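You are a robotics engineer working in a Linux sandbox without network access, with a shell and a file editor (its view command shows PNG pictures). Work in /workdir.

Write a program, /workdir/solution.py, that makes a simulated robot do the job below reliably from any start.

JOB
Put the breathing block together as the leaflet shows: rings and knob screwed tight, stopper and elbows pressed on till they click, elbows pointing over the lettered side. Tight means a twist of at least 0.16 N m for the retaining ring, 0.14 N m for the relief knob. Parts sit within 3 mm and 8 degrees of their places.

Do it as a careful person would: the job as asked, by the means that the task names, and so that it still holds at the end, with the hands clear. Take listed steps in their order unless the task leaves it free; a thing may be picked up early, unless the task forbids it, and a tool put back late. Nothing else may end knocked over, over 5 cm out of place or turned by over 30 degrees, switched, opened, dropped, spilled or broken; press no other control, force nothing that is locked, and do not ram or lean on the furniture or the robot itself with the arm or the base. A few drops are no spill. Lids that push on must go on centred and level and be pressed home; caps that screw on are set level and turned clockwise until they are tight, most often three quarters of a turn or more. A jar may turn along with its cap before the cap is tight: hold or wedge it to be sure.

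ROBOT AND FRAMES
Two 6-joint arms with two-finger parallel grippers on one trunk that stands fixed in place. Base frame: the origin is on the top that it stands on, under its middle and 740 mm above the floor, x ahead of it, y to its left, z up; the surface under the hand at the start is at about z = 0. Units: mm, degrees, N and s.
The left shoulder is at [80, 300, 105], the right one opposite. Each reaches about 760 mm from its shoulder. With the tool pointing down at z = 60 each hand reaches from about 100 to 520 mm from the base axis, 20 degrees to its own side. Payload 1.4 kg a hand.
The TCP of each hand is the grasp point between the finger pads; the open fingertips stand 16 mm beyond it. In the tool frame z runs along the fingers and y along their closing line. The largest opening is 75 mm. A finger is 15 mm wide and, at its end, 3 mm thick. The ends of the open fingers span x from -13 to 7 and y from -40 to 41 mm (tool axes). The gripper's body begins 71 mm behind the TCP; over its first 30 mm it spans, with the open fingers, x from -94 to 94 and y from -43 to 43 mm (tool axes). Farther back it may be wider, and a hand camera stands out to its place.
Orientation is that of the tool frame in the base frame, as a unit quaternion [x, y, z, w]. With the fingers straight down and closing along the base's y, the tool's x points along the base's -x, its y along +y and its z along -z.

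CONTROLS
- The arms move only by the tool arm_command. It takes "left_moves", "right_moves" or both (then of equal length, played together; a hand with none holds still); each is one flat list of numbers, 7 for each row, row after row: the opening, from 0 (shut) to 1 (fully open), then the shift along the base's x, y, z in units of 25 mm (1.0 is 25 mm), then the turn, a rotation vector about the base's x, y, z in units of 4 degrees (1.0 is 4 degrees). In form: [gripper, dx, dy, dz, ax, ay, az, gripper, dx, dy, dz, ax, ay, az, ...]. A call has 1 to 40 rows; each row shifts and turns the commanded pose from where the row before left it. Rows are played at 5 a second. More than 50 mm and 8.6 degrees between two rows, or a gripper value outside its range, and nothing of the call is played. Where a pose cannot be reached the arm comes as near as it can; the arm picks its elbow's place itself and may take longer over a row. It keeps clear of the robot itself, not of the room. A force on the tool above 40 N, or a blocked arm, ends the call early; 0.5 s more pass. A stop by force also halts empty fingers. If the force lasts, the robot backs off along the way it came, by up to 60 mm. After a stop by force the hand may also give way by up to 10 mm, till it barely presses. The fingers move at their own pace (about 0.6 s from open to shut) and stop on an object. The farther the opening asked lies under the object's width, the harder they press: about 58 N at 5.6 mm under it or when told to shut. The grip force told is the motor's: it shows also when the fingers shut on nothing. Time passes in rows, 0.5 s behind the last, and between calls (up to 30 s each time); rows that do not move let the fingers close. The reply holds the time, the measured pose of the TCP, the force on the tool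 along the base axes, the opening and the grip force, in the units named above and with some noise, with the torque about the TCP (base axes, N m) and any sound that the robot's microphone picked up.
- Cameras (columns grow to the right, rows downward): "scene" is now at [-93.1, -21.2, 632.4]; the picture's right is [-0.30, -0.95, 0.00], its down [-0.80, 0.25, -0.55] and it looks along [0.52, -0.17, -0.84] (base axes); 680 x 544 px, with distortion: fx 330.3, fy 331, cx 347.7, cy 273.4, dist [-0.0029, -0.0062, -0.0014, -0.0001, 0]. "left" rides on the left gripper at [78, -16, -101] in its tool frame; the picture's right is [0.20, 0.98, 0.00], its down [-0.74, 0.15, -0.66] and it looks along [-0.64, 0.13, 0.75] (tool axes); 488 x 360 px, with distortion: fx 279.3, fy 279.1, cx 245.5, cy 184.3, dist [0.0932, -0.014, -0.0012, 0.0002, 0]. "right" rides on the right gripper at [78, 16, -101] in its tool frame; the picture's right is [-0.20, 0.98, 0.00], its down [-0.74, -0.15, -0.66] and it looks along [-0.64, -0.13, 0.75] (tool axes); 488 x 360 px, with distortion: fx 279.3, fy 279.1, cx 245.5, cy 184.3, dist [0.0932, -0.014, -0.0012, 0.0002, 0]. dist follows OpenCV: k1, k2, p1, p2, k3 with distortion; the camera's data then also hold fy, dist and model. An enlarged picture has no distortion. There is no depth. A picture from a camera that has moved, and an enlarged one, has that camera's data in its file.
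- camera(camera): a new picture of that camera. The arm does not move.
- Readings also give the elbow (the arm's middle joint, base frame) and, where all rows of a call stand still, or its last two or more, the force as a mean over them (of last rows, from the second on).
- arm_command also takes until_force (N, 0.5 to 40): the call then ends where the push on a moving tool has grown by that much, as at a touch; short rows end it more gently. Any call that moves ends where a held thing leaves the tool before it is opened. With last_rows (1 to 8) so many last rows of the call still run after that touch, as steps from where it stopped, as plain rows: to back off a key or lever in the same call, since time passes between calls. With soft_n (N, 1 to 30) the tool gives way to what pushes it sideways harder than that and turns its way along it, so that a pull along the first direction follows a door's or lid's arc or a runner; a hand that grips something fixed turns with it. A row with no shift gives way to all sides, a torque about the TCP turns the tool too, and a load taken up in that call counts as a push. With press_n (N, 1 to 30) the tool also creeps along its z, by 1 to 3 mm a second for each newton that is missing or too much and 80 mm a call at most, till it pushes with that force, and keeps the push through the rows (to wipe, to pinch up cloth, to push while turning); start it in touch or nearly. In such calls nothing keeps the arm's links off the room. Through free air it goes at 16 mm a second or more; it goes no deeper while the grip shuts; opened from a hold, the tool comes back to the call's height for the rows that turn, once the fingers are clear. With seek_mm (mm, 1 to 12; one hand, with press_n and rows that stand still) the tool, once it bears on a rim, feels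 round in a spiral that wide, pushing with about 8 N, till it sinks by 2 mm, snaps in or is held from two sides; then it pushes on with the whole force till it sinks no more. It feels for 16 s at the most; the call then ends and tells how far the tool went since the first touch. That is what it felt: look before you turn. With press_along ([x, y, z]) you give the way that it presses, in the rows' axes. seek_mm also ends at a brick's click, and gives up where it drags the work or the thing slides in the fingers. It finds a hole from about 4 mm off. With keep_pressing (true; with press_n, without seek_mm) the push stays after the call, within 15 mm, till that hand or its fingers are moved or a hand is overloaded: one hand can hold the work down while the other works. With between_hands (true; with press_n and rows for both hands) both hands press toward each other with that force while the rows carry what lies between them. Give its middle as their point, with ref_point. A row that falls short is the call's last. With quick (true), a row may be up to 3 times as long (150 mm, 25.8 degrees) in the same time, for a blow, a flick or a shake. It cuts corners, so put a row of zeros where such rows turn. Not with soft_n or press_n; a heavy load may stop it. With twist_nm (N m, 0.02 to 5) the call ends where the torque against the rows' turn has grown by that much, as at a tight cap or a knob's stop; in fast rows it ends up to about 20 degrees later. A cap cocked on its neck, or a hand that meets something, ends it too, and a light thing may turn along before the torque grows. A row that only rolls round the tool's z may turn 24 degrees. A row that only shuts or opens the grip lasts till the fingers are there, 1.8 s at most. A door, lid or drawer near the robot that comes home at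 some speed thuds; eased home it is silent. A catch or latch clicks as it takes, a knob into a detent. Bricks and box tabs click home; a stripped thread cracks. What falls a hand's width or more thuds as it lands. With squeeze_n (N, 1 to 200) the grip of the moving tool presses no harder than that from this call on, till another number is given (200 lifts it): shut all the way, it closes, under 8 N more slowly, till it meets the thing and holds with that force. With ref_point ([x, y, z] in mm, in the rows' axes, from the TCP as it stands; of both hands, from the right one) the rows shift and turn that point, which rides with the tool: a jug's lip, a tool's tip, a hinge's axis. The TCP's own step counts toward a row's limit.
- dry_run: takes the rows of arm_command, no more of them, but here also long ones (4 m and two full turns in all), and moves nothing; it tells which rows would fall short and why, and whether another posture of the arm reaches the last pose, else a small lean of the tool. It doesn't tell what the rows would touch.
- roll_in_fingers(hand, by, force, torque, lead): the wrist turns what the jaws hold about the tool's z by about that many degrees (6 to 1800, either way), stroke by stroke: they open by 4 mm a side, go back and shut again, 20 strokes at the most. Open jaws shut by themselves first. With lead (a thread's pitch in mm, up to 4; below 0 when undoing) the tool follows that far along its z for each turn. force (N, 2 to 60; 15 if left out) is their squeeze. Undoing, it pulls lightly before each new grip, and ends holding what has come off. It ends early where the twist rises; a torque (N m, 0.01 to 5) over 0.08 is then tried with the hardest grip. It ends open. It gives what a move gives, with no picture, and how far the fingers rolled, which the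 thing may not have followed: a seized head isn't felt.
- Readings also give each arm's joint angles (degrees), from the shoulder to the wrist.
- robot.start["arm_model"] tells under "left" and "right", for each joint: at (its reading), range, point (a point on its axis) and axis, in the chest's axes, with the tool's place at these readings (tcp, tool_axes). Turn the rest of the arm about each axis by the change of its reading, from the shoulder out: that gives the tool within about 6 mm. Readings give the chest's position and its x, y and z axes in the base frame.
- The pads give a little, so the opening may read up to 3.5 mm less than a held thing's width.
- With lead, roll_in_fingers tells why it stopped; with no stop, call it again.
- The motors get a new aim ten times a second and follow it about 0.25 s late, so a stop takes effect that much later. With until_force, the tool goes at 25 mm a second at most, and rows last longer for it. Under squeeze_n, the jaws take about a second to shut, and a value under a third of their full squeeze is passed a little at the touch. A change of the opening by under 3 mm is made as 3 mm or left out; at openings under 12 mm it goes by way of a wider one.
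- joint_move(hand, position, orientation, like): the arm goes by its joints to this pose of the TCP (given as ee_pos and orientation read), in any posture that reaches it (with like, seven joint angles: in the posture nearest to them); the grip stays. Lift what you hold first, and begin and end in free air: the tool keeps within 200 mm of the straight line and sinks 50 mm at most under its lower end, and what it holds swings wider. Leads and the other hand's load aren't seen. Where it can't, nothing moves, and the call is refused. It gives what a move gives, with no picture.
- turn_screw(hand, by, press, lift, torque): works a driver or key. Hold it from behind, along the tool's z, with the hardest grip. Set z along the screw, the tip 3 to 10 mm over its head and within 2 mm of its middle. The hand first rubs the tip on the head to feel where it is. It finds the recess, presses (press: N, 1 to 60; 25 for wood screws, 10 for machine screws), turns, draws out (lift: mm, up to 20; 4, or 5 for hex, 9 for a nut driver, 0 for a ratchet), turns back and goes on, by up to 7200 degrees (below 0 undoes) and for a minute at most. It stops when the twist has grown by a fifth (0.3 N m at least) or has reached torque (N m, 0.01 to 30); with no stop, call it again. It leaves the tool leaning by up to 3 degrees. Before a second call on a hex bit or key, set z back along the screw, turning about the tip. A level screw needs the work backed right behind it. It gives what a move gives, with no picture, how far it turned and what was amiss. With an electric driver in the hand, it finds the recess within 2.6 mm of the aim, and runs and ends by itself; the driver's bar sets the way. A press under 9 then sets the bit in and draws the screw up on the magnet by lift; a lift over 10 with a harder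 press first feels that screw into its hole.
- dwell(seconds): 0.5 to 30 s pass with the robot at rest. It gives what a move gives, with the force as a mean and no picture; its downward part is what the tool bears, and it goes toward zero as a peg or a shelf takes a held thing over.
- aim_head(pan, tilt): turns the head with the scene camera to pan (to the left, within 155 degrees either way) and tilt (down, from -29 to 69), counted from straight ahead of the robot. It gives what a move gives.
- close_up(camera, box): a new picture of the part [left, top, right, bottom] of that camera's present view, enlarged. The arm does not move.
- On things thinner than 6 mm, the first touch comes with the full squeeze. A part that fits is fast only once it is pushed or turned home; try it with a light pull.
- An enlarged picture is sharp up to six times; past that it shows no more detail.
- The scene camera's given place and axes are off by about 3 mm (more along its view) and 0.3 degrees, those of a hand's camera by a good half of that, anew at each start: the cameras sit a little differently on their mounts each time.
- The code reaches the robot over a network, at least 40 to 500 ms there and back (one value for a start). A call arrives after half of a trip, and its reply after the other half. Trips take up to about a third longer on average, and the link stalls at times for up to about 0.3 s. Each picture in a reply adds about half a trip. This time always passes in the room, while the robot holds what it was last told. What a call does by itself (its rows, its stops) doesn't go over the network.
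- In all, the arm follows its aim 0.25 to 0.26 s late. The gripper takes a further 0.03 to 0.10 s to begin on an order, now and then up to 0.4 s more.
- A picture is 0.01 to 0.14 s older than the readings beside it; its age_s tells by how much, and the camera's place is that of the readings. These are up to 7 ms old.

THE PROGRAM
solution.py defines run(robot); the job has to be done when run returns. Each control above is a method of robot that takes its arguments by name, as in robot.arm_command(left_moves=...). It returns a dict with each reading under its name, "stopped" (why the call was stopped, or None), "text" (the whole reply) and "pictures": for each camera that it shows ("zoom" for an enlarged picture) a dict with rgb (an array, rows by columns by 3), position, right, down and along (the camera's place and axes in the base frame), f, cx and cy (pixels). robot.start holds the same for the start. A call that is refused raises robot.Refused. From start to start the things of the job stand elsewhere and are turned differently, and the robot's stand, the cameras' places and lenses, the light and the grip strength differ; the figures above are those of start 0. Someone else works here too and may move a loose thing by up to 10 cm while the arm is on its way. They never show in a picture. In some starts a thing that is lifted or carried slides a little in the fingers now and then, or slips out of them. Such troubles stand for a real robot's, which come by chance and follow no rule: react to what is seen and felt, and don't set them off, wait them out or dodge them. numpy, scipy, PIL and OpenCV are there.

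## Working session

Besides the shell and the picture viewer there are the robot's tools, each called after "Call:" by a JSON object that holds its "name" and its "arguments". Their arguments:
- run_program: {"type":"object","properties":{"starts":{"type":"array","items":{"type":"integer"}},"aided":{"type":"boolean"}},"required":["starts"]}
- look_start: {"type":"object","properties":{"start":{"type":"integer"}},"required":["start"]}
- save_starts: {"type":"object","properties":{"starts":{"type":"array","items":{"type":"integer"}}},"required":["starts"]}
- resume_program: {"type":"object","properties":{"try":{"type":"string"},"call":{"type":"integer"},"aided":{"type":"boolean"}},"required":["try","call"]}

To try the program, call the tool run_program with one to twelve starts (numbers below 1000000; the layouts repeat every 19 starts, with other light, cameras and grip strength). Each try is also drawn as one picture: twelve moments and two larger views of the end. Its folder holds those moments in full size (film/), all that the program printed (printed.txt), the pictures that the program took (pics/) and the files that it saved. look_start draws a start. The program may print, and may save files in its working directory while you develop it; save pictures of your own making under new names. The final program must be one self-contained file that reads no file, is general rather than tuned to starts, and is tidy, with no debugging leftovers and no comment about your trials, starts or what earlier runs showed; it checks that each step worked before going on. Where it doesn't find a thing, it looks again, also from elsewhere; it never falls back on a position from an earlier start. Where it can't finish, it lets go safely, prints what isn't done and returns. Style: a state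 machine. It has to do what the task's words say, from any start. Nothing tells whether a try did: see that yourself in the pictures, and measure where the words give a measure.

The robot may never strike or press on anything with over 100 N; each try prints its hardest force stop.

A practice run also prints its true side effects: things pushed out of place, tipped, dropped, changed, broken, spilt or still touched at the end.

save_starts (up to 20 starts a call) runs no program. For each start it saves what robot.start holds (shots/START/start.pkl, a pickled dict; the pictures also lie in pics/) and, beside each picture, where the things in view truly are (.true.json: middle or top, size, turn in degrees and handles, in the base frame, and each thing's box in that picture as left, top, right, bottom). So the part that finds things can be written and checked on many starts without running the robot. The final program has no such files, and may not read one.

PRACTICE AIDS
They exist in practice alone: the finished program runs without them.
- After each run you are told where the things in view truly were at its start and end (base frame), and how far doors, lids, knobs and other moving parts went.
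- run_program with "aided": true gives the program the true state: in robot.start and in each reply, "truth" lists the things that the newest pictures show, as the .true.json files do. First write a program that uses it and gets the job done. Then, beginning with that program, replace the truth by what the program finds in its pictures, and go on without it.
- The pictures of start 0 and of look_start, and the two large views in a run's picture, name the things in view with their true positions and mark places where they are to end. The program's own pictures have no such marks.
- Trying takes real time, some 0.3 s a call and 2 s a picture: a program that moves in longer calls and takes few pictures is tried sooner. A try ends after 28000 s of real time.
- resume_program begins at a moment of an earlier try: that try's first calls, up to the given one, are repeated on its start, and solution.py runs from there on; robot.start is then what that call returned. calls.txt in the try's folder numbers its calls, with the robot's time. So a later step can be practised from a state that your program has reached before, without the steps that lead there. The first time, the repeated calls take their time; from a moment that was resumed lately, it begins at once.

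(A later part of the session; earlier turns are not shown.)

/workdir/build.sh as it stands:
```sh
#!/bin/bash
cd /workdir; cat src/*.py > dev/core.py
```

```bash
cd /workdir; cat src/g_survey.py src/h_plan.py
```

```text
# ---------------------------------------------------------------------------------- finding things

def sight(view, guess, doubt, close=False):
    """Fit a guessed part in a picture. Close to the hand it is shaded and partly hidden, so less is asked there."""
    kind = guess.kind
    step, peaks = (1, 3) if close else (1.5, 1)
    doubt = (*doubt, guess.turn_doubt)[:6]
    fit = view.locate(kind.shape, guess.place, doubt, kind.middle, step, peaks)
    if not kind.round and fit.score > 0.2:      # its body fits whichever way the spout points
        turned = fit.place @ about(Z, np.arange(0, 360, 10))
        tallies = np.array([view.tally(kind.shape, place, 1.5 * step) for place in turned])
        if tallies.max() > 1.1 * tallies[0]:
            fit = view.locate(kind.shape, turned[tallies.argmax()], (*doubt[:5], 5), kind.middle, step, 1)
    score = fit.score if close else view.support(kind.shape, fit.place, kind.tint, step)
    return Part(kind, fit.place, score / kind.clarity)


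def clearest(sightings):
    return max(sightings, key=lambda part: part.merit)


class Survey:
    """Keeps the bench up to date from pictures."""
    SURE, PRESUMED, DOUBTFUL, FAINT = 0.78, 0.7, 0.6, 0.4       # merits of a sighting

    def __init__(self, robot, bench):
        self.robot, self.bench = robot, bench
        self.scene, self.views = None, []
        self.hints = []         # faint sightings
        self.mistakes = []      # sightings that the hand did not bear out

    def update(self):
        """Look for everything where it was, then ever more widely for what is not there."""
        bench, self.views, self.hints = self.bench, [], []
        if not self.furniture_stands():
            self.find_furniture()
        self.keep_best([self.confirm(part) for part in bench.parts])
        for kind in bench.lacking(self.SURE):
            self.keep_best(bench.parts + self.perched(kind))
        self.find_parts(self.views)
        if bench.lacking():
            seen = len(self.views)
            for spot in table_grid(130):
                if min(norm(spot - thing[:3, 3]) for thing in [bench.block, *bench.trays]) < 330:
                    self.view_of(spot)
            self.find_parts(self.views[seen:])

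    def view_of(self, point, border=40):
        """An enlarged picture of the scene camera that shows a point."""
        for view in self.views:
            if view.shows(view.pixels(point), border):
                return view
        reply = self.robot.close_up(camera="scene", box=self.scene.box_round(point, 185))
        self.views.append(View(reply["pictures"]["zoom"]))
        return self.views[-1]

    def furniture_stands(self):
        """Whether the block and the trays are about where they were."""
        bench = self.bench
        if bench.block is None:
            return False
        block = self.fit_block(self.view_of(bench.block[:3, 3], 200), bench.block, 3)
        if block.score < 0.25:
            return False
        bench.set_block(block.place)
        return all(self.view_of(tray[:3, 3], 200).locate(TRAY_MAT, tray, (2, 2, 1, 0, 0, 1), Z * 10, 5).score > 0.2
                   for tray in bench.trays)

    def fit_block(self, view, guess, doubt):
        guess = pose(guess[:3, 3] * (1, 1, 0), Z * yaw_of(guess))
        shape = Shape(BLOCK_RIM, self.bench.block_shape())
        return view.locate(shape, guess, (doubt, doubt, 0, 0, 0, 2), Z * BLOCK_TOP, 4, 1)

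    def find_furniture(self):
        """Turn the head till the block is about in the middle of its picture, and find the trays and the leaflet."""
        bench, pans = self.bench, [self.robot.start["head pan, tilt"][0], 0, -40, 40]
        for _ in range(7):
            pan = pans.pop(0) if pans else 0
            self.robot.aim_head(pan=float(pan), tilt=55)
            self.scene, self.views = View(self.robot.camera(camera="scene")["pictures"]["scene"]), []
            trays = self.find_trays()
            block = self.find_block(trays)
            if block.score > 0.3:
                facing = bearing(block.place[:3, 3] - self.scene.eye)
                if abs(facing - pan) > 8:
                    pans.insert(0, facing)
                    continue
                bench.set_block(block.place)
                bench.trays, bench.leaflet = trays, self.find_leaflet()
                for thing in (bench.block, *trays):
                    self.view_of(thing[:3, 3], 200)
                bench.set_block(self.fit_block(self.views[0], bench.block, 2).place)
                return
        raise Setback("the block is not to be seen")

    def find_trays(self):
        view, spots, trays = self.scene, table_grid(12), []
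        pixels = view.pixels(spots + Z * TRAY_FLOOR)
        green = view.sample(cv2.blur(np.float32(view.tinted(MINT)), (61, 61)), pixels) > 0.25
        for guess in view.search(TRAY_MAT, spots[green], np.arange(0, 180, 4), MINT) if green.any() else ():
            if all(norm(guess[:3, 3] - tray[:3, 3]) > 240 for tray in trays):
                fit = view.locate(TRAY_MAT, guess, (6, 6, 0, 0, 0, 2), Z * 10, 8)
                trays += [fit.place] if fit.score > 0.3 else []
            if len(trays) == 2:
                break
        return trays

    def find_block(self, trays):
        spots = table_grid(12)
        for tray in trays:
            spots = spots[box_distance(tray, spots, TRAY_HALF) > 50]
        guesses = islice(self.scene.search(BLOCK_RIM, spots, np.arange(0, 180, 4)), 12)
        return max((self.fit_block(self.scene, guess @ about(Z, turn), 6) for guess, turn in product(guesses, (0, 180))),
                   key=lambda fit: fit.score)

    def find_leaflet(self):
        spots = table_grid(12)
        spots = spots[norm(spots - self.bench.block[:3, 3], axis=1) < 450]
        fit = max((self.scene.locate(LEAFLET, guess, (8, 8, 1, 0.5, 0.5, 2), LEAFLET_TOP / 2, 12, 1)
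                   for guess in islice(self.scene.search(LEAFLET, spots, np.arange(-150, -29, 4)), 8)),
                  key=lambda fit: fit.score)
        return fit.place if fit.score > 0.22 else None

    def confirm(self, part):
        """Look for a part at its known place. One that cannot be seen well is presumed there till it is seen elsewhere."""
        bench, kind = self.bench, part.kind
        fast = part.port and (kind.joint != "loose" or bench.stack(part.port)[-1] is not part)
        if fast and kind.round:
            return Part(kind, part.place, np.inf, part.port)
        view = self.view_of(part.middle)
        if bench.ground(part.middle) == BLOCK_TOP:
            view = view.covered([Placed(BLOCK, bench.block), *bench.covers(part)])
        else:
            view = view.covered([Placed(BLOCK, bench.block)])
            part.place = kind.grounded(part.place, bench.ground(part.middle))
        seen = sight(view, part, (0.5, 0.5, 0.3, 0.3, 0.3) if fast else (2, 2, 0.3, 0.3, 0.3))
        if fast and seen.merit > self.SURE and not bench.is_home(seen, part.port):
            return seen
        if part.port:
            return Part(kind, part.place, np.inf if fast or seen.merit > self.FAINT else self.PRESUMED, part.port)
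        return part if part.hidden and seen.merit < self.SURE else seen

    def perched(self, kind):
        """Sightings of a kind on the ports that await it."""
        bench, found = self.bench, []
        for port in kind.ports:
            if next((step[0] for step in bench.open_steps() if step[1] == port), None) is kind:
                seat = bench.seat_of(kind, port)
                view = self.view_of(seat[:3, 3]).covered([Placed(BLOCK, bench.block)])
                found += [sight(view, Part(kind, along(Z, rise) @ seat), (slack, slack, 3, 3 * slack, 3 * slack))
                          for rise, slack in ((0, 0.5), (7, 1.5), (kind.entry - kind.rest, 3))]
        return found

    def find_parts(self, views, hidden=False):
        """Search pictures for the kinds that are lacking, in ever less likely stances."""
        for how, merit in (("upright", self.SURE), ("fallen", self.SURE), ("askew", self.PRESUMED - 0.01)):
            found = [part for view, kind in product(views, self.bench.lacking(merit))
                     for part in self.spot(view, kind, how)]
            for part in found:
                part.hidden = hidden
            self.keep_best(self.bench.parts + found)

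    def spot(self, view, kind, how):
        """Sightings of a kind anywhere in a picture."""
        bench, tried = self.bench, []
        view = view.covered([*view.covers, Placed(BLOCK, bench.block)])
        stances = [kind.grounded(stance, TRAY_FLOOR) for stance in kind.stances(how)]
        tries = min(len(stances), 4)
        for match in view.scan(kind.shape, stances, kind.middle, kind.tint, 2.5):
            guess = self.on_ground(view, Part(kind, match.place))
            if (not bench.has_room_for(guess)
                    or any(part.merit > self.SURE and self.clash(guess, part) for part in bench.parts)
                    or sum(norm(guess.middle - part.middle) < 15 for part in tried) >= tries):
                continue
            if how == "askew":
                guess = self.on_ground(view, sight(view, guess, (2, 2, 0.3, 10, 10, 10)).levelled())
            tried.append(sight(view, guess, (2, 2, 0.3, 0.5, 0.5)))
            if len(tried) == 4 * tries:
                break
        if how == "fallen" and tried:
            tried.append(self.reconsider(view, clearest(tried)))
        return tried

    def reconsider(self, view, hint):
        """The clearest sighting, in whatever stance, where there was a hint of a part."""
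        kind = hint.kind
        guesses = (Part(kind, pose(hint.middle) @ stance @ pose(-kind.middle))
                   for stance in kind.stances("upright")[:1] + kind.stances("fallen"))
        return clearest(sight(view, self.on_ground(view, guess), (5, 5, 0.3, 0.5, 0.5)) for guess in guesses)

    def leads(self, kinds):
        """Up to three places, well apart, where there were hints of these kinds."""
        places = []
        for hint in sorted(self.hints, key=self.credit, reverse=True):
            if hint.kind in kinds and all(norm(hint.middle - place) > 40 for place in places):
                places.append(hint.middle)
        return places[:3]

    def on_ground(self, view, part):
        """A part moved along the line of sight till it rests on the block, a tray or the table."""
        middle = part.middle
        for level in (BLOCK_TOP, TRAY_FLOOR, 0):
            share = (level - part.kind.lowest(part.place)) / (view.eye - middle)[2]
            if self.bench.ground(middle + share * (view.eye - middle)) == level:
                break
        return Part(part.kind, pose(share * (view.eye - middle)) @ part.place)

    @staticmethod
    def clash(one, other):
        """Whether two sightings would fill the same room."""
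        apart = norm(one.middle[:2] - other.middle[:2])
        stacked = one.kind is not other.kind and (one.port in other.kind.ports or other.port in one.kind.ports)
        return apart < 0.8 * (one.kind.radius + other.kind.radius) and not stacked

    def credit(self, part):
        return part.merit - 0.15 * sum(part.kind is wrong.kind and norm(change(part.place, wrong.place)) < 10
                                       for wrong in self.mistakes)

    def keep_best(self, sightings):
        """Keep the clearest sightings, as many of each kind as the kit has."""
        kept = []
        for part in sorted(sightings, key=self.credit, reverse=True):
            if any(self.clash(part, other) for other in kept):
                continue
            if part.merit < self.SURE:
                self.hints.append(part)
            if self.credit(part) > self.DOUBTFUL and sum(other.kind is part.kind for other in kept) < len(part.kind.ports):
                kept.append(part)
        self.bench.parts = kept


# ---------------------------------------------------------------------------------- planning

YAWS, TILTS = np.arange(0, 360, 10), np.arange(-50, 61, 2.5)
HOVER = 22          # of the fingertips over a part before it is gripped, and of a part over its port
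SLACK = 11          # by which the fingers open wider than a part


def gripper_points(opening):
    """Points on the outside of the gripper, in the tool frame."""
    points = [(x, opening / 2 + y, z) for x, z in ((7.2, 12.6), (0, 14.5), (-7, 16.5)) for y in (0, 3)]
    for z, far, thickness in ((6, -12, 4), (-1, -17, 5), (-8, -23, 6), (-15, -30, 8), (-23, -38, 11),
                              (-31, -49, 14), (-40, -66, 18), (-48, -94, 23), (-60, -94, 26)):
        points += [(x, opening / 2 + y, z) for x in np.linspace(8, far, 2 - far // 30) for y in (0, thickness)]
    points += [(x, y, z) for x in (-94, -44, 12) for y in (14, 43) for z in (-69, -120, -180)]
    points += [(x, y, z) for x, z in ((35, -104), (62, -101), (80, -86), (94, -101), (77, -117)) for y in (8, 28)]
    return np.r_[points, np.multiply(points, (1, -1, 1))]


def grip_place(part):
    """Where a part is gripped, in its own frame, and how wide it is there."""
    kind = part.kind
    if not part.lean:
        return Z * kind.hold, kind.width
    if not kind.round:
        return apply(SPOUT.place, Z * (SPOUT.top - kind.radius) / 2), SPOUT.top + kind.radius
    if abs(part.lean) > 115:
        return Z * (kind.belly + 2), 2 * kind.radius
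    return Z * min(kind.hold + 3, kind.height - 6), 2 * kind.radius


def grip_width(part):
    return grip_place(part)[1]


def grip_turns(part):
    """The bearings of the hand, counted from a part's yaw, at which the fingers fit round it."""
    if part.kind.round and not 0 < abs(part.lean) < 160:
        return YAWS
    return np.array([0, 180] if part.lean else [-90, 75, 90, 105])


def stroke_lengths(costs):
    """For each of the yaws, through how many degrees the hand can turn clockwise from it."""
    free = np.array([np.roll(costs < np.inf, steps, 0) for steps in range(1, 22)])
    return 10 * free.cumprod(0).sum(0)


@dataclass
class Plan:
    """An arm takes a part, to mount it on a port or else to put it down in a handier way."""
    cost: float
    arm: Arm = None
    part: Part = None
    place: np.ndarray = None
    turn: float = 0
    tilt: float = 0
    port: str = None
    stand: Part = None


class Planner:
    """Weighs hand poses by how near they come to things and to the arm's limits."""
    RELAY = 5       # the cost of handling a part once more

    def __init__(self, bench, arms):
        self.bench, self.arms = bench, arms
        self.random = np.random.default_rng(0)
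        self.variety = 0        # random cost, so that a grip that has failed is not chosen over and over
        self.daring = 0         # by how much the hand may seem to overlap things

    def grip_point(self, part):
        """Where the fingertips reach down to: below the axis of a fallen part, but not down to a tray's rim beside it."""
        place, width = grip_place(part)
        point = apply(part.place, place)
        pinches = point + apply(about(Z, yaw_of(part.place) + grip_turns(part)), Y * (width / 2 + 3))
        cramped = part.middle[2] > TRAY_TOP and self.bench.rim_distance(pinches).min() < 4
        floor = max(part.kind.lowest(part.place), cramped * TRAY_TOP)
        point[2] = max(point[2] - 8 * (lean_of(part.place) > 45), floor + 2.5)
        return point

    def grip_depth(self, part):
        """How far the fingertips reach down past the top of a part."""
        return max(post[2] for post in part.posts()) - self.grip_point(part)[2]

    def grasp(self, part, turn, tilt):
        """The tool pose that grips a part, or a stack of them."""
        turn, tilt = np.broadcast_arrays(turn, tilt)
        corner = 7.3 * abs(np.sin(np.radians(tilt - 15)))       # by which the fingertip's lower corner leads
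        tips = self.grip_point(part) + np.multiply.outer(corner, Z)
        return pose(tips) @ hand(yaw_of(part.place) + turn, tilt) @ pose(-TIP)

    def strain(self, arm, tools, opening, rise, without, back=0):
        """Cost of each tool pose, to be reached from so far above and back. It is infinite where that can't be done."""
        joints = arm.joints_for(tools)
        room = np.minimum(leeway(joints), leeway(arm.joints_for(along(Z, rise) @ tools @ along(Z, -back))))
        costs, able = np.full(room.shape, np.inf), room > 1.5
        if able.any():
            shell = gripper_points(opening)
            points, reach = apply(tools[able], shell), norm(shell[:, ::2] - TIP[::2], axis=1)
            floor = min(self.bench.ground(tools[able][0, :3, 3]), TRAY_FLOOR)
            gaps = np.minimum(self.bench.distance(points, without), points[..., 2] - floor + 99 * (reach < 30))
            gaps -= 0.025 * reach
            gaps = np.stack([gaps[:, reach < 30].min(1), gaps[:, reach >= 30].min(1)])
            costs[able] = (np.where(gaps > -self.daring, 8 * np.exp(-gaps / 4), np.inf).sum(0) + 4 * np.exp(-room[able] / 6)
                           + ((joints[able][:, 4:] / (50, 130)) ** 2).sum(1))
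        return costs + self.variety * self.random.random(costs.shape)

    def grip_costs(self, arm, part, place=None):
        """Costs by turn and tilt of the hand at a part, or at another place of that part."""
        there = part if place is None else Part(part.kind, place)
        rise = self.grip_depth(there)
        tools = self.grasp(there, grip_turns(there)[:, None], TILTS)
        costs = self.strain(arm, tools, grip_width(there) + SLACK, rise + HOVER, [part], 0.4 * (rise + HOVER))
        able = costs < np.inf
        if able.any():
            eyes = apply(tools[able], arm.mount[:3, 3]) + Z * rise
            sight_lines = np.linspace(there.middle, eyes, 20)[1:10]
            costs[able] += np.clip(5 - self.bench.distance(sight_lines, [part]).min(0), 0, 15) ** 2 / 15
        return costs

    def port_costs(self, arm, part, port, tools):
        """Costs of tool poses, listed by yaw, that hold a part at home on its port."""
        kind = part.kind
        costs = self.strain(arm, tools, kind.width + 9, kind.entry - kind.rest + 13, [part, port, *self.bench.stack(port)])
        if kind.joint == "screw":
            strokes = stroke_lengths(costs)
            costs = np.where(strokes >= 40, 0.3 * costs + 500 / (strokes + 1), np.inf)
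        return costs

    def mount_costs(self, arm, part, port):
        """Costs by turn and tilt of mounting a part."""
        home = Part(part.kind, self.bench.seat_of(part.kind, port))
        costs = self.port_costs(arm, part, port, self.grasp(home, grip_turns(home)[:, None], TILTS))
        taken = any(other is not part and self.bench.port_under(other) == port for other in self.bench.loose(part.kind))
        costs += np.inf if taken else ((TILTS - 5) / 14) ** 2
        return costs.min(0, keepdims=True) if part.kind.round else costs

    def plan(self, kind, ports):
        """The next thing to do so that all loose parts of a kind get onto these ports."""
        parts, direct = self.bench.loose(kind), {}
        picks = {(arm, part): self.grip_costs(arm, part) for arm, part in product(self.arms, parts)}
        mounts = {(arm, part, port): self.mount_costs(arm, part, port)
                  for arm, part, port in product(self.arms, parts, ports)}
        for (arm, part, port), mount in mounts.items():
            costs = picks[arm, part] + (np.inf if lean_of(part.place) > 12 else mount)
            turn, tilt = np.unravel_index(costs.argmin(), costs.shape)
            direct[arm, part, port] = Plan(costs.min(), arm, part, part.place, grip_turns(part)[turn], TILTS[tilt], port)

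        def with_the_rest(plan):
            rest = [other.cost for other in direct.values() if other.part is not plan.part and other.port != plan.port]
            return min(plan.cost, 1000) + 0.9 * min([25, *rest])

        best = min(direct.values(), key=with_the_rest)
        for part, giver in product(parts, self.arms) if best.cost > 2 * self.RELAY else ():
            onward = {arm: np.min([mounts[arm, part, port] for port in ports], 0) for arm in self.arms}
            taker = min(self.arms, key=lambda arm: onward[arm].min() + (arm is not giver) * 2)
            for place in part.likenesses():
                best = min(best, self.relay(part, place, giver, taker, onward[taker]), key=lambda plan: plan.cost)
        return best

    def relay(self, part, place, giver, taker, mount):
        """The best way to put a part down so that it can be gripped better."""
        best, kind, found = Plan(np.inf), part.kind, Part(part.kind, place)
        pick, turns = self.grip_costs(giver, part, place), grip_turns(found)
        leans = lean_toward(place, yaw_of(place) + turns)[:, None]
        backward = (np.cos(np.radians(turns)) < 0).astype(int)[:, None]
        for stand in self.stands(part, giver, taker) if pick.min() < np.inf else ():
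            put = self.grip_costs(giver, part, stand.place)
            tilts = TILTS + leans - stand.lean * (1 - 2 * backward)
            askew = abs(wrapped(tilts[..., None] - TILTS))
            if stand.lean:
                righting = TILTS + np.array([[stand.lean], [-stand.lean]])
                onward = put + self.askew_cost(kind, abs(righting - np.clip(righting, -45, 55)))
                costs = put[backward] + askew / 5 + onward.min() + 5 * self.RELAY
            else:
                onward = (put if taker is giver else self.grip_costs(taker, part, stand.place)) + mount
                put = put.min(0) if kind.round or found.lean else put[:, None]
                costs = put + self.askew_cost(kind, askew) + onward.min()
            costs = costs + pick[..., None] + (TILTS / 40) ** 2 + self.RELAY
            turn, tilt, _ = np.unravel_index(costs.argmin(), costs.shape)
            if costs.min() < best.cost:
                best = Plan(costs.min(), giver, part, place, turns[turn], TILTS[tilt], stand=stand)
        return best

    @staticmethod
    def askew_cost(kind, degrees):
        """The cost of letting a part go while it leans."""
        return 12 * degrees / kind.tipping + 45 * (degrees / kind.tipping) ** 2

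    def stands(self, part, giver, taker):
        """How a part may be put down: upright, or, if it has fallen, also on its side."""
        kind = part.kind
        for spot in self.free_spots(part, giver, taker):
            for yaw in YAWS[:1] if kind.round else YAWS[::3]:
                yield Part(kind, pose(spot, Z * yaw))
        lying = [stance for stance in kind.stances("fallen")[::2] if 0 < abs(Part(kind, stance).lean) < 130]
        for spot, stance in product(self.free_spots(part, giver, giver), lying) if part.lean else ():
            yield Part(kind, kind.grounded(pose(spot) @ stance @ pose(-kind.middle), spot[2]))

    def free_spots(self, part, giver, taker):
        """Roomy places on the trays, or on the table between the things and the arms, near to both arms."""
        bench = self.bench
        hull = cv2.convexHull(np.float32([thing[:2, 3] for thing in (bench.block, *bench.trays, *bench.feet)]))
        spots = np.array([spot + Z * bench.ground(spot) for spot in table_grid(20) if spot[0] > 130])
        spots = spots[[z == TRAY_FLOOR or (z == 0 and cv2.pointPolygonTest(hull, (x, y), False) > 0) for x, y, z in spots]]
        room = bench.distance(spots, [part]) - part.kind.radius
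        costs = np.where(room > 15, 20 * np.exp(-room / 25) + (spots[:, 2] == 0), np.inf)
        for arm in (giver, taker):
            costs += ((norm(spots - arm.foot[:3, 3], axis=1) - 310) / 120) ** 4
        for _ in range(4):
            spot = spots[costs.argmin()]
            if costs.min() < np.inf:
                yield spot
            costs[norm(spots - spot, axis=1) < 70] = np.inf

    def outlooks(self, arm, point, count):
        """Joint angles, as unlike as may be, from which the hand's camera sees a point from well clear of things."""
        yaw, tilt, distance = self.random.uniform((-100, -15, 180), (100, 30, 460), (2000, 3)).T
        tools = hand(bearing(point - arm.foot[:3, 3]) + yaw, tilt)
        tools[:, :3, 3] = point - (tools @ arm.mount @ along(Z, distance))[:, :3, 3]
        joints = arm.joints_for(tools)
        able = np.flatnonzero((leeway(joints) > 3) & (tools[:, 2, 3] > 125))
        able = able[self.bench.distance(apply(tools[able], gripper_points(FULL_OPENING))).min(1, initial=99) > 45]
        joints = joints[able[np.argsort(distance[able])[:45]]]
        chosen = list(joints[:1])
        while 0 < len(chosen) < count:
            chosen.append(joints[norm((joints[:, None] - chosen) / (8, 10, 15, 10, 12, 50), axis=2).min(1).argmax()])
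        return sorted(chosen, key=lambda angles: angles[5])

    def low_way(self, arm, joints, part, held):
        """Stations that carry a part to joint angles, no higher over things than need be."""
        ends = arm.tool_at(np.array([arm.wanted, joints]))
        shell = np.vstack([gripper_points(arm.width),
                           *(apply(held, piece.edges(X * 500, 8)[0]) for piece in part.kind.shape.pieces)])
        for level in ends[:, 2, 3].max() + np.arange(5, 100, 15):
            lifted = arm.joints_for(along(Z, level - ends[:, 2, 3]) @ ends)
            points = apply(arm.tool_at(np.linspace(*lifted, 40)), shell)
            if leeway(lifted).min() > 1 and min(self.bench.distance(points, [part]).min(), points[..., 2].min() - 8) > 15:
                return [arm.wanted, *lifted, joints]
        return arm.high_way(joints)
```

```bash
cd /workdir; cat src/i_job.py
```

```text
# ---------------------------------------------------------------------------------- the job

State = Enum("State", "SURVEY CALIBRATE SEARCH CHOOSE APPROACH GRASP UNSCREW LIFT SET_DOWN CARRY ALIGN INSERT "
                      "SCREW PRESS RELEASE CHECK RECOVER FINISH DONE")


class Job:
    """The state machine. Each state is a method that returns the next state, or raises a Setback."""
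    SEEN = 0.5                      # least merit of a part in a close look
    TOUCH, SHOVE = 5.5, 33          # upward force that tells a touch, and the most that a press fit is given
    SNUG, TIGHT, FIRM = 0.14, 0.28, 0.5     # twists as read, which have the joints' friction in them
    PITCH, THREAD = 2.4, 7.2        # of the screw caps, and how far over their rest they meet the thread
    NUDGES = ((0, 0), (0, 0), (1.3, 0), (-1.3, 0), (0, 1.3), (0, -1.3))
    SETBACKS_A_STEP = 20            # a failed attempt counts twice, a change of grip once

    def __init__(self, robot):
        self.arms = [Arm(robot, side) for side in ("left", "right")]
        self.bench = Bench([arm.foot for arm in self.arms])
        self.surveyor, self.planner = Survey(robot, self.bench), Planner(self.bench, self.arms)
        self.plan = self.arm = self.part = None
        self.held = None        # pose of the gripped part in the tool frame
        self.hover = None       # height at which the lowered tool is clear of things again
        self.block = None       # the block as the working hand sees it
        self.spin = 0           # yaw of the gripped part on its port
        self.threaded = False   # whether the gripped cap may be on its thread
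        self.misses = self.fumbles = self.setbacks = 0
        self.sought, self.fewest_open = [], np.inf

    def run(self):
        state = State.SURVEY
        while state is not State.DONE:
            try:
                state = getattr(self, state.name.lower())()
            except Setback as setback:
                print(f"{state.name}: {setback}")
                self.setbacks += 1
                state = State.RECOVER if self.setbacks < 1.5 * self.SETBACKS_A_STEP else State.FINISH

    # ------------------------------------------------------------------ looking round and choosing

    def survey(self):
        for arm in self.arms:
            arm.park()
        if self.setbacks > self.SETBACKS_A_STEP:
            return State.FINISH
        self.surveyor.update()
        return State.CHOOSE if all(arm.calibrated for arm in self.arms) else State.CALIBRATE

    def calibrate(self):
        """Learn where an arm truly is, from how its camera sees the block in several postures."""
        arm, block = next(arm for arm in self.arms if not arm.calibrated), self.bench.block
        looks = []
        for joints in self.planner.outlooks(arm, apply(block, Z * 50), 6):
            if looks:
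                arm.go(sweep([arm.wanted, (arm.wanted + joints) / 2 + RISE, joints]))
            else:
                arm.travel(joints)
                arm.find_mount()
            looks.append((arm.joints, arm.backlash, arm.tool, arm.look(self.bench.covers())))
        for shift, turn, count in ((20, 3, 1), (6, 1.5, 3), (3, 1, 6), (2, 0.5, 6)):
            sightings = []
            for joints, backlash, tool, view in looks:
                guess = tool @ inv(arm.tool_at(joints, backlash=backlash)) @ block
                fit = view.locate(BLOCK, guess, (shift, shift, min(shift, 12), turn, turn, turn), Z * 50, 3, 3)
                sightings.append((fit.score, (joints, backlash, block @ inv(fit.place) @ tool)))
            sightings = [sighting for score, sighting in sorted(sightings, key=lambda s: -s[0])[:count] if score > 0.22]
            misses = arm.calibrate(sightings) if sightings else []
        if looks and (len(misses) < 4 or np.median(misses) > 1.5):
            arm.errors *= 0
            raise Setback(f"the {arm.side} hand does not see the block well")
        arm.calibrated = True
        return State.SURVEY

    def search(self):
        """Look with the hand cameras for parts that the scene camera does not show well: where it hints at them, then all over."""
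        bench = self.bench
        spots = [thing[:3, 3] + X * shift for thing in (bench.block, *bench.trays) for shift in (90, -90)]
        for point, radius in [*product(self.surveyor.leads(self.sought), [100]), *product(spots, [300])]:
            arm = min(self.arms, key=lambda arm: abs(norm(point - arm.foot[:3, 3]) - 300))
            for joints in self.planner.outlooks(arm, point, 2):
                if set(self.sought) & set(bench.lacking(Survey.SURE)):
                    arm.travel(joints)
                    self.surveyor.find_parts([arm.look((), point, radius)], hidden=True)
            arm.park()
        return State.CHOOSE

    def choose(self):
        steps = self.bench.open_steps()
        self.setbacks = 0 if len(steps) < self.fewest_open else self.setbacks + 1
        self.fewest_open = min(self.fewest_open, len(steps))
        if not steps:
            return State.FINISH
        kind = steps[0][0]
        doubtful = [kind] if self.setbacks > 2 and kind in self.bench.lacking(Survey.SURE) else []
        sought, self.sought = self.sought, self.bench.lacking() + doubtful
        if self.sought and self.sought != sought:
            return State.SEARCH
        if not self.bench.loose(kind):
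            self.setbacks, self.sought = self.setbacks + 4, []
            raise Setback(f"no {kind.name} is to be seen")
        self.planner.variety = max(self.setbacks / 2 - 1, 0)
        for self.planner.daring in (0, 3, 6):
            self.plan = self.planner.plan(kind, [port for other, port in steps if other is kind])
            if self.plan.cost < np.inf:
                break
        else:
            self.surveyor.mistakes += map(copy, self.bench.loose(kind))
            raise Setback(f"no hand can get at the {kind.name}")
        self.arm, self.part = self.plan.arm, self.plan.part
        self.part.place, self.block, self.misses = self.plan.place, self.bench.block, 0
        return State.APPROACH

    # ------------------------------------------------------------------ taking a part

    def approach(self):
        """Hover over the part, see just where it is, and suit the tilt of the hand to that."""
        arm, part, plan = self.arm, self.part, self.plan
        arm.opening = min(2 * part.kind.radius + 2 * SLACK, FULL_OPENING)
        arm.travel(arm.joints_for(self.at_part(self.rise() + HOVER)))
        self.hover = arm.goal[2, 3]
        self.see_part((5, 5, 3, 1, 1))
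        costs = self.planner.grip_costs(arm, part)[grip_turns(part) == plan.turn][0]
        plan.tilt = TILTS[np.argmin(np.minimum(costs, 35) + 1.5 * abs(TILTS - plan.tilt))]
        arm.opening = min(grip_width(part) + SLACK, FULL_OPENING)
        arm.move(self.at_part(self.rise() + 3))
        arm.settle()
        self.see_part((1.5, 1.5, 1, 0.3, 0.3))
        return State.GRASP

    def grasp(self):
        arm, part = self.arm, self.part
        for rise in (self.rise() - 4, 3, 0):
            arm.move(self.at_part(rise), 5, free=False)
            if arm.force[2] > self.TOUCH:
                if change(self.at_part(0), arm.tool)[2] < 4.5:
                    break
                raise Setback(f"the fingers met something beside the {part.kind.name}")
        fast = part.kind.joint != "loose" and self.bench.port_under(part)
        arm.grip(0, 200 if fast else 20)
        part.hidden = False
        if arm.width < part.kind.width - 5:
            self.surveyor.mistakes.append(copy(part))
        self.feel_held()
        held, pinch = inv(arm.tool) @ part.place, grip_place(part)[0]
        if part.lean and not part.kind.round:
            squared = aligning(held[:3, 1], held[:3, 1] * Y)
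        else:
            squared = aligning(held[:3, 2], held[:3, 2] * (X + Z))
        self.held = pose(apply(held, pinch) * (X + Z)) @ squared @ pose(-apply(held, pinch)) @ held
        return State.UNSCREW if fast and part.kind.joint == "screw" else State.LIFT

    def unscrew(self):
        """Take off a cap that is not known to sit right: turn it back for as long as it resists a light pull."""
        arm = self.arm
        self.plan.port, self.threaded = self.bench.port_under(self.part), True
        self.see_block()
        self.spin = yaw_of(inv(self.block) @ arm.tool @ self.held)
        last, first = self.stroke_ends()
        for _ in range(2 + int(1200 / (last - first))):
            height = self.foot()[2]
            arm.move(self.at_port(height + 9), 3, free=False)
            if arm.force[2] > -self.TOUCH and self.foot()[2] > height + 5:
                self.threaded = False
                return State.LIFT
            arm.move(self.at_port(height), 3, free=False)
            self.regrip(height, first)
            self.spin_to(last, height + 1, (last - first) / 360 * self.PITCH)
        raise Setback(f"the {self.part.kind.name} does not come off")

    def lift(self):
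        self.arm.move(along(Z, self.hover - self.arm.goal[2, 3]) @ self.arm.goal, 8)
        self.see_held()
        return State.CARRY if self.plan.port else State.SET_DOWN

    def set_down(self):
        """Put the gripped part down on its planned spot, as nearly in the planned stance as the hand can."""
        arm, kind, stand = self.arm, self.part.kind, self.plan.stand
        floor = kind.lowest(stand.place)
        tools = hand(YAWS[:, None], TILTS)
        places = tools @ self.held
        tools[..., :3, 3] = stand.middle - apply(places, kind.middle)
        tools[..., 2, 3] = [floor - kind.lowest(place) for place in places[0]]
        costs = self.planner.strain(arm, tools, arm.width + SLACK, self.rise() + HOVER, [self.part])
        askew = lean_of(inv(stand.place) @ places)
        costs += askew / 5 if stand.lean else self.planner.askew_cost(kind, askew)
        if not kind.round:
            costs += (wrapped(bearing(places[..., 1]) - bearing(stand.place[:, 1])) / 6) ** 2
        if costs.min() == np.inf:
            raise Setback(f"the {kind.name} can't be put down there")
        tool = tools[np.unravel_index(costs.argmin(), costs.shape)]
        self.bring(along(Z, 15) @ tool)
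        self.hover = tool[2, 3] + self.rise() + HOVER
        with suppress(Setback):
            self.see_held()
        tool = along(Z, floor - kind.lowest(tool @ self.held)) @ tool
        arm.move(along(Z, 7) @ tool)
        unloaded = arm.force[2]
        for rise in np.arange(5, -8, -1.5):
            arm.move(along(Z, rise) @ tool, free=False)
            if arm.force[2] > max(unloaded + 2.5, 3.5):
                break
        self.let_go()
        print(f"The {kind.name} is put down for a new grip.")
        return State.SURVEY

    # ------------------------------------------------------------------ mounting it

    def carry(self):
        kind, port = self.part.kind, self.plan.port
        spins = YAWS if kind.round else np.array([0, -2, 2])
        costs = self.planner.port_costs(self.arm, self.part, port, self.at_port(kind.rest, spins))
        if costs.min() == np.inf:
            raise Setback(f"the {kind.name} can't be mounted in this grip")
        self.spin = spins[np.argmin(costs + (0 if kind.round else abs(spins)))]
        tops = [part.kind.rest + part.kind.height for part in self.bench.stack(port)]
        self.bring(self.at_port(max([kind.entry + 5, *tops]) + 8))
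        self.see_block()
        self.see_held()
        return State.ALIGN

    def align(self):
        """Come down over the port in steps, measuring the port and the part anew after each."""
        for gap in (7, 3):
            self.arm.move(self.at_port(self.part.kind.entry + gap), 6)
            self.arm.settle()
            self.see_held()
            self.see_block()
        miss = change(self.arm.tool, self.at_port(self.foot()[2]))
        if norm(self.foot()[:2]) > 3 or norm(miss[3:]) > 3:
            return self.try_again(f"the {self.part.kind.name} is not in line with its port")
        return State.INSERT

    def insert(self):
        """Lower the part till it is all but home, or till it stands on something."""
        arm, kind = self.arm, self.part.kind
        end = {"loose": max(kind.rest + 1, PORTS[self.plan.port].top + 3 - self.tips()),
               "screw": kind.rest + self.THREAD + 1, "press": kind.rest + 5}[kind.joint]
        height = kind.entry + 3
        for stage in np.linspace(kind.entry - 3.5, min(end, kind.entry - 4), 2 + int((kind.entry - end) / 8)):
            arm.go(arm.joints_for(self.at_port(np.linspace(height, stage, 5)[1:])), free=False)
            height = stage
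            if arm.force[2] > self.TOUCH or self.foot()[2] > height + 3:
                if self.foot()[2] < max(end + 1.5, kind.rest + 4.5):
                    break
                return self.try_again(f"the {kind.name} stands {self.foot()[2] - kind.rest:.0f} mm high")
        return {"loose": State.RELEASE, "screw": State.SCREW, "press": State.PRESS}[kind.joint]

    def screw(self):
        """Turn the cap clockwise under a light push: fast along its thread, slowly near the end, in small steps once snug."""
        arm, kind = self.arm, self.part.kind
        self.misses, self.threaded = 0, True
        first, last = self.spin, self.stroke_ends()[1]
        turned, snug, twists = 0, 0, []
        arm.grip(0, 40)
        while turned < 2000:
            left = 360 * self.THREAD / self.PITCH - turned
            height = kind.rest + self.PITCH * max(left, 0) / 360
            if self.spin < last + 4:
                self.regrip(height, first)
            spin, angle = self.spin, 3 if snug else min(np.clip(left - 50, 10, 70), self.spin - last)
            stopped = self.spin_to(spin - angle, height - 2, -self.PITCH * angle / 360, 0.15 if angle > 10 else None)
            turned += max(spin - self.spin, 3)
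            if angle <= 10 and arm.moment[2] > self.TIGHT:
                twists.append(arm.moment[2])
            if len(twists) > 10 or max(twists, default=0) > self.FIRM:
                print(f"The {kind.name} reads {max(twists):.2f} N m after {turned:.0f} degrees.")
                return State.RELEASE
            snug = 8 if stopped or arm.moment[2] > self.SNUG else max(snug - 1, 0)
        raise Setback(f"the {kind.name} does not get tight")

    def press(self):
        """Push the part down with a hard grip till it clicks."""
        arm, kind = self.arm, self.part.kind
        arm.grip(0)
        for height in np.arange(kind.rest + 2, kind.rest - 40, -3):
            arm.move(self.at_port(height), free=False)
            clicked = arm.reply.get("heard") in ("snap", "click")
            if clicked or arm.force[2] > self.SHOVE:
                break
        arm.move(self.at_port(kind.rest), 4, free=False)
        if not clicked:
            return self.try_again(f"the {kind.name} did not click", 2)
        return State.RELEASE

    def release(self):
        self.hover = max(self.hover, self.arm.goal[2, 3] + self.rise() + 5)
        self.let_go()
        return State.CHECK

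    def check(self):
        """See whether the part sits where it should. One that is fast and can't be seen well counts as home."""
        bench, part, port = self.bench, self.part, self.plan.port
        part.place = bench.seat_of(part.kind, port)
        with suppress(Setback):
            self.see_block()
        home = Part(part.kind, self.block @ inv(bench.block) @ part.place)
        view = self.arm.look([Placed(bench.block_shape(), self.block)], home.middle, part.kind.size + 12)
        seen = sight(view, home, (0.5, 0.5, 3, 2, 2), close=True)
        part.place = bench.block @ inv(self.block) @ seen.place
        if not (bench.is_home(part, port) if seen.merit > self.SEEN else part.kind.joint != "loose"):
            raise Setback(f"the {part.kind.name} does not sit right on the {port} port")
        part.port = port
        print(f"The {part.kind.name} is on the {port} port.")
        return State.SURVEY

    # ------------------------------------------------------------------ setbacks and the end

    def recover(self):
        """Draw the hand back. A loose part that it still holds is put down on a free spot first."""
        arm, part = self.arm, self.part
        if self.held is not None and not self.threaded:
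            self.withdraw()
            arm.grip(0, 20)
            spots = list(self.planner.free_spots(part, arm, arm))[self.fumbles:]
            if arm.width > 3 and spots:
                self.plan.port, self.misses, self.fumbles = None, 0, self.fumbles + 1
                self.plan.stand = Part(part.kind, pose(spots[0], Z * yaw_of(part.place)))
                return State.SET_DOWN
        if arm and arm.opening == 0:
            self.let_go()
        self.withdraw()
        return State.SURVEY

    def finish(self):
        with suppress(Setback):
            if self.arm and self.arm.opening == 0:
                self.let_go()
            for arm in self.arms:
                arm.park()
        steps = self.bench.open_steps()
        for kind, port in steps:
            print(f"Not done: the {kind.name} on the {port} port.")
        if not steps:
            print("The breathing block is put together.")
        return State.DONE

    # ------------------------------------------------------------------ helpers of the states

    def rise(self):
        return self.planner.grip_depth(self.part)

    def at_part(self, rise):
        return along(Z, rise) @ self.planner.grasp(self.part, self.plan.turn, self.plan.tilt)

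    def at_port(self, height, spin=None):
        """The tool pose that holds the part's foot at a height over its port. Each miss shifts the aim a little."""
        tool = (self.block @ PORTS[self.plan.port].place @ along(Z, height)
                @ about(Z, self.spin if spin is None else spin) @ inv(self.held))
        return tool @ pose((*self.NUDGES[self.misses], 0))

    def foot(self):
        """Where the foot of the gripped part is, from the table under its port."""
        return (inv(self.block @ PORTS[self.plan.port].place) @ self.arm.tool @ self.held)[:3, 3]

    def tips(self):
        """Height of the fingertips over the foot of the gripped part."""
        return apply(inv(self.held), gripper_points(0))[:, 2].min()

    def bring(self, tool):
        """Carry the gripped part, low and slowly, till the tool is at a pose."""
        arm, self.hover = self.arm, None
        arm.go(sweep(self.planner.low_way(arm, arm.joints_for(tool), self.part, self.held), 22))
        self.hover = tool[2, 3]

    def stroke_ends(self):
        """The spins between which the hand can turn the cap on its port, the anticlockwise end first."""
        kind, port = self.part.kind, self.plan.port
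        costs = self.planner.strain(self.arm, self.at_port(kind.rest, self.spin + YAWS), kind.width + 9, self.THREAD,
                                    [self.part, port, *self.bench.stack(port)])
        return self.spin + stroke_lengths(costs[::-1])[-1], self.spin - max(stroke_lengths(costs)[0], 20)

    def spin_to(self, spin, height, climb=0, twist=None):
        """Turn the hand about the port's axis. Tell whether a growing twist has stopped it."""
        shares = np.linspace(0, 1, 2 + int(abs(spin - self.spin) / 6.5))[1:]
        path = self.arm.joints_for(self.at_port(height + climb * shares, self.spin + (spin - self.spin) * shares))
        stopped = self.arm.follow(path, **({"twist_nm": twist} if twist else {}))
        if stopped and "torque" not in stopped:
            raise Setback(stopped)
        self.spin = spin + wrapped(yaw_of(inv(self.block) @ self.arm.goal @ self.held) - spin)
        return bool(stopped)

    def regrip(self, height, spin):
        self.arm.grip(self.part.kind.width + 10)
        self.held = self.held @ along(Z, self.tips() - self.part.kind.hold)
        self.spin_to(spin, height)
        self.arm.settle()
        self.arm.grip(0, 40)
        self.feel_held()

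    def try_again(self, trouble, tries=len(NUDGES)):
        if self.misses + 1 >= tries:
            raise Setback(trouble)
        print(f"Lifting to try again: {trouble}.")
        self.arm.move(along(Z, self.hover - self.arm.goal[2, 3]) @ self.arm.goal, 5)
        self.misses += 1
        self.see_held()
        return State.ALIGN

    def see_part(self, doubt):
        part = self.part
        covers = [Placed(BLOCK, self.bench.block), *self.bench.covers(part)]
        seen = sight(self.arm.look(covers, part.middle, part.kind.size + 2 * doubt[0] + 6), part, doubt, close=True)
        if seen.merit < self.SEEN or norm(change(part.place, seen.place)[3:]) > 25:
            seen = self.surveyor.reconsider(self.arm.look(covers, part.middle, 100), part)
            seen.hidden = True
            self.surveyor.mistakes.append(copy(part))
            self.surveyor.keep_best([seen if other is part else other for other in self.bench.parts])
            raise Setback(f"the {part.kind.name} is not where it was")
        part.place = seen.place

    def feel_held(self):
        part, width = self.part, self.arm.width
        if not part.kind.width - 5 < width < grip_width(part) + 3:
            raise Setback(f"the fingers are {width:.0f} mm apart, which does not fit the {part.kind.name}")

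    def see_held(self):
        """Measure how the part sits in the fingers. If it is not about where it was, it may have slid."""
        arm, kind = self.arm, self.part.kind
        self.feel_held()
        picture = arm.look((), apply(arm.tool @ self.held, kind.middle), kind.size + 10).picture
        tool = about(Y, -lean_toward(self.held, 0))     # a pose of the tool in which the part is upright
        view, place = View(picture, tool @ arm.mount, [Placed(Fingers(arm.width), tool)]), tool @ self.held
        turn = 0 if kind.round else 2
        seen = sight(view, Part(kind, place), (1.5, 0.8, 1.5, 0.5, 2, turn), close=True)
        slid = clearest(sight(view, Part(kind, changed(place, np.r_[0, 0, 0, Y * lean], Z * kind.hold)),
                              (4, 1, 5, 2, 6, 2 * turn), close=True) for lean in (-12, 0, 12))
        seen = slid if slid.merit > 1.15 * seen.merit else seen
        if seen.merit < 0.9 * self.SEEN:
            raise Setback(f"the {kind.name} does not sit in the fingers as it should")
        self.held = inv(tool) @ seen.place
        if norm(change(place, seen.place)[3:]) > 25:
            raise Setback(f"the {kind.name} has turned in the fingers")

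    def see_block(self):
        """Measure where the block is from the hand, by its ports and what is mounted on them."""
        bench = self.bench
        place = self.part.place if self.held is None else self.arm.tool @ self.held
        middle = apply(PORTS[self.plan.port].place, Z * 55)
        view = self.arm.look([Placed(self.part.kind.shape, place)])
        fit = view.locate(bench.block_shape(), self.block, (2, 2, 0.7, 0.3, 0.3, 0.5), middle, 2.5)
        if fit.score < 0.18:
            raise Setback("the block is not where it was")
        self.block = fit.place

    def let_go(self):
        if self.held is not None:
            self.part.place, self.part.hidden = self.arm.tool @ self.held, False
        self.arm.grip(max(self.arm.width, grip_width(self.part)) + 9)
        self.held, self.threaded, self.fumbles = None, False, 0
        self.withdraw()

    def withdraw(self):
        """Go straight up from among the things."""
        hover, self.hover = self.hover, None
        if hover is not None:
            self.arm.move(along(Z, hover - self.arm.goal[2, 3]) @ self.arm.goal, 6)


def run(robot):
    Job(robot).run()
```

```bash
cd /workdir; ./build.sh; cat tmp/sv7.py; cat dev/inject.py; cat dev/wrapper.py; (time timeout 550 python3 tmp/sv7.py) 2>&1 | tail -50
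```

```text
import sys; sys.path.insert(0,'dev'); sys.path.insert(0,'tmp')
from pl1 import *
done=set()
for f in sorted(glob.glob('runs/*/bench.pkl'),reverse=True):
    run=f.split('/')[1]; s=int(run.split('start')[1])
    if s in done: continue
    BEN=pickle.load(open(f,'rb'))
    if len(BEN[0][3])!=16 or any(p[3] for p in BEN[0][3]): continue
    done.add(s)
    j=Job(R); b=j.bench; b.block,b.trays,b.leaflet,ps=BEN[0]; old=[Part(KINDS[k],P,m,port) for k,P,m,port in ps]
    vs=[View(load(f)) for f in sorted(glob.glob('runs/%s/pics/*zoom.png'%run))[:3]]; t0=time.process_time()
    j.surveyor.find_parts(vs)
    bad=[(p.kind.name,round(p.merit,2)) for p in old if not any(q.kind is p.kind and norm(q.middle-p.middle)<4 for q in b.parts)]
    print(run,'%.0fs'%(time.process_time()-t0),len(b.parts),'min %.2f'%min(p.merit for p in b.parts),bad,[(p.kind.name,round(lean_of(p.place))) for p in b.parts if lean_of(p.place)>5],flush=True)
"""Practice only: lets parts go on purpose, to exercise the recovery states."""
from dbg import *
import dbg
RNG=[None]; LEFT={'carry':3,'align':1,'screw':1}
def drop(self,where):
    a=self.arm; note('>> INJECT',where,self.part.kind.name,apply(a.tool@self.held,self.part.kind.middle)); LEFT[where]-=1
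    a.grip(a.width+14); a.move(along(Z,25)@a.goal); a.grip(0,20)
    if self.hover is not None: self.hover=max(self.hover,a.goal[2,3])
    raise Setback('dropped')
_bring=Job.bring
def bring(self,tool):
    r=RNG[0]
    if LEFT['carry'] and r.random()<.17:
        a,self.hover=self.arm,None
        path=sweep(self.planner.low_way(a,a.joints_for(tool),self.part,self.held),22)
        a.go(path[:r.integers(2,len(path)+1)]); drop(self,'carry')
    _bring(self,tool)
Job.bring=bring
_align=Job.align
def align(self):
    if LEFT['align'] and RNG[0].random()<.05: drop(self,'align')
    return _align(self)
Job.align=align
_regrip=Job.regrip
def regrip(self,*a):
    if ST[0]=='screw' and LEFT['screw'] and RNG[0].random()<.04:
        LEFT['screw']-=1; note('>> INJECT screw'); raise Setback('interrupted')
    _regrip(self,*a)
Job.regrip=regrip
def run(robot):
    RNG[0]=np.random.default_rng(int(robot.start['pictures']['scene']['rgb'].sum()))
    dbg.run(robot)
import sys; sys.path.insert(0,'/workdir/dev')
from dbg import run
025_start56 12s 16 min 0.93 [] []
025_start53 12s 16 min 0.78 [] []
025_start50 26s 16 min 0.75 [] []
025_start49 12s 16 min 1.02 [] []
025_start47 13s 16 min 0.86 [] []
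025_start46 13s 16 min 0.83 [] []
025_start44 13s 16 min 0.88 [] []
025_start38 13s 16 min 0.93 [] []
024_start52 16s 16 min 0.92 [] [('flow sensor', 90)]
024_start51 30s 16 min 0.70 [] [('relief poppet', 99), ('flow sensor', 90)]
024_start42 28s 16 min 0.75 [] [('flow sensor', 90)]
024_start41 12s 16 min 0.95 [] []
024_start40 11s 16 min 0.82 [] []
024_start37 24s 16 min 0.74 [] []
024_start36 11s 16 min 0.87 [] []
024_start35 16s 16 min 0.64 [] [('port stopper', 52)]
021_start33 14s 16 min 0.89 [] [('flow sensor', 90)]
021_start31 11s 16 min 0.80 [] []
021_start30 11s 16 min 0.90 [] []
021_start27 11s 16 min 0.93 [] []
021_start26 11s 16 min 0.95 [] []
021_start25 13s 16 min 1.02 [] []
021_start24 20s 16 min 0.75 [] [('flow sensor', 90)]
021_start20 15s 16 min 0.82 [] [('port stopper', 180)]
020_start34 12s 16 min 0.79 [] []
020_start32 16s 16 min 0.90 [] [('flow sensor', 90), ('relief poppet', 99)]
020_start29 13s 16 min 0.95 [] [('port stopper', 90)]
020_start23 13s 16 min 0.88 [] [('flow sensor', 90)]
020_start22 11s 16 min 0.84 [] []
020_start19 12s 16 min 0.88 [] []
019_start4 13s 16 min 0.92 [] [('flow sensor', 90)]
019_start3 11s 16 min 1.04 [] []
019_start15 11s 16 min 0.92 [] []
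019_start13 14s 16 min 0.78 [] [('relief poppet', 99), ('flow sensor', 90)]
019_start10 13s 16 min 0.77 [] [('port stopper', 90)]
019_start0 11s 16 min 0.81 [] []
017_start9 10s 16 min 0.90 [] []
017_start2 11s 16 min 1.01 [] []

real	9m7.435s
user	9m5.942s
sys	0m0.289s
```

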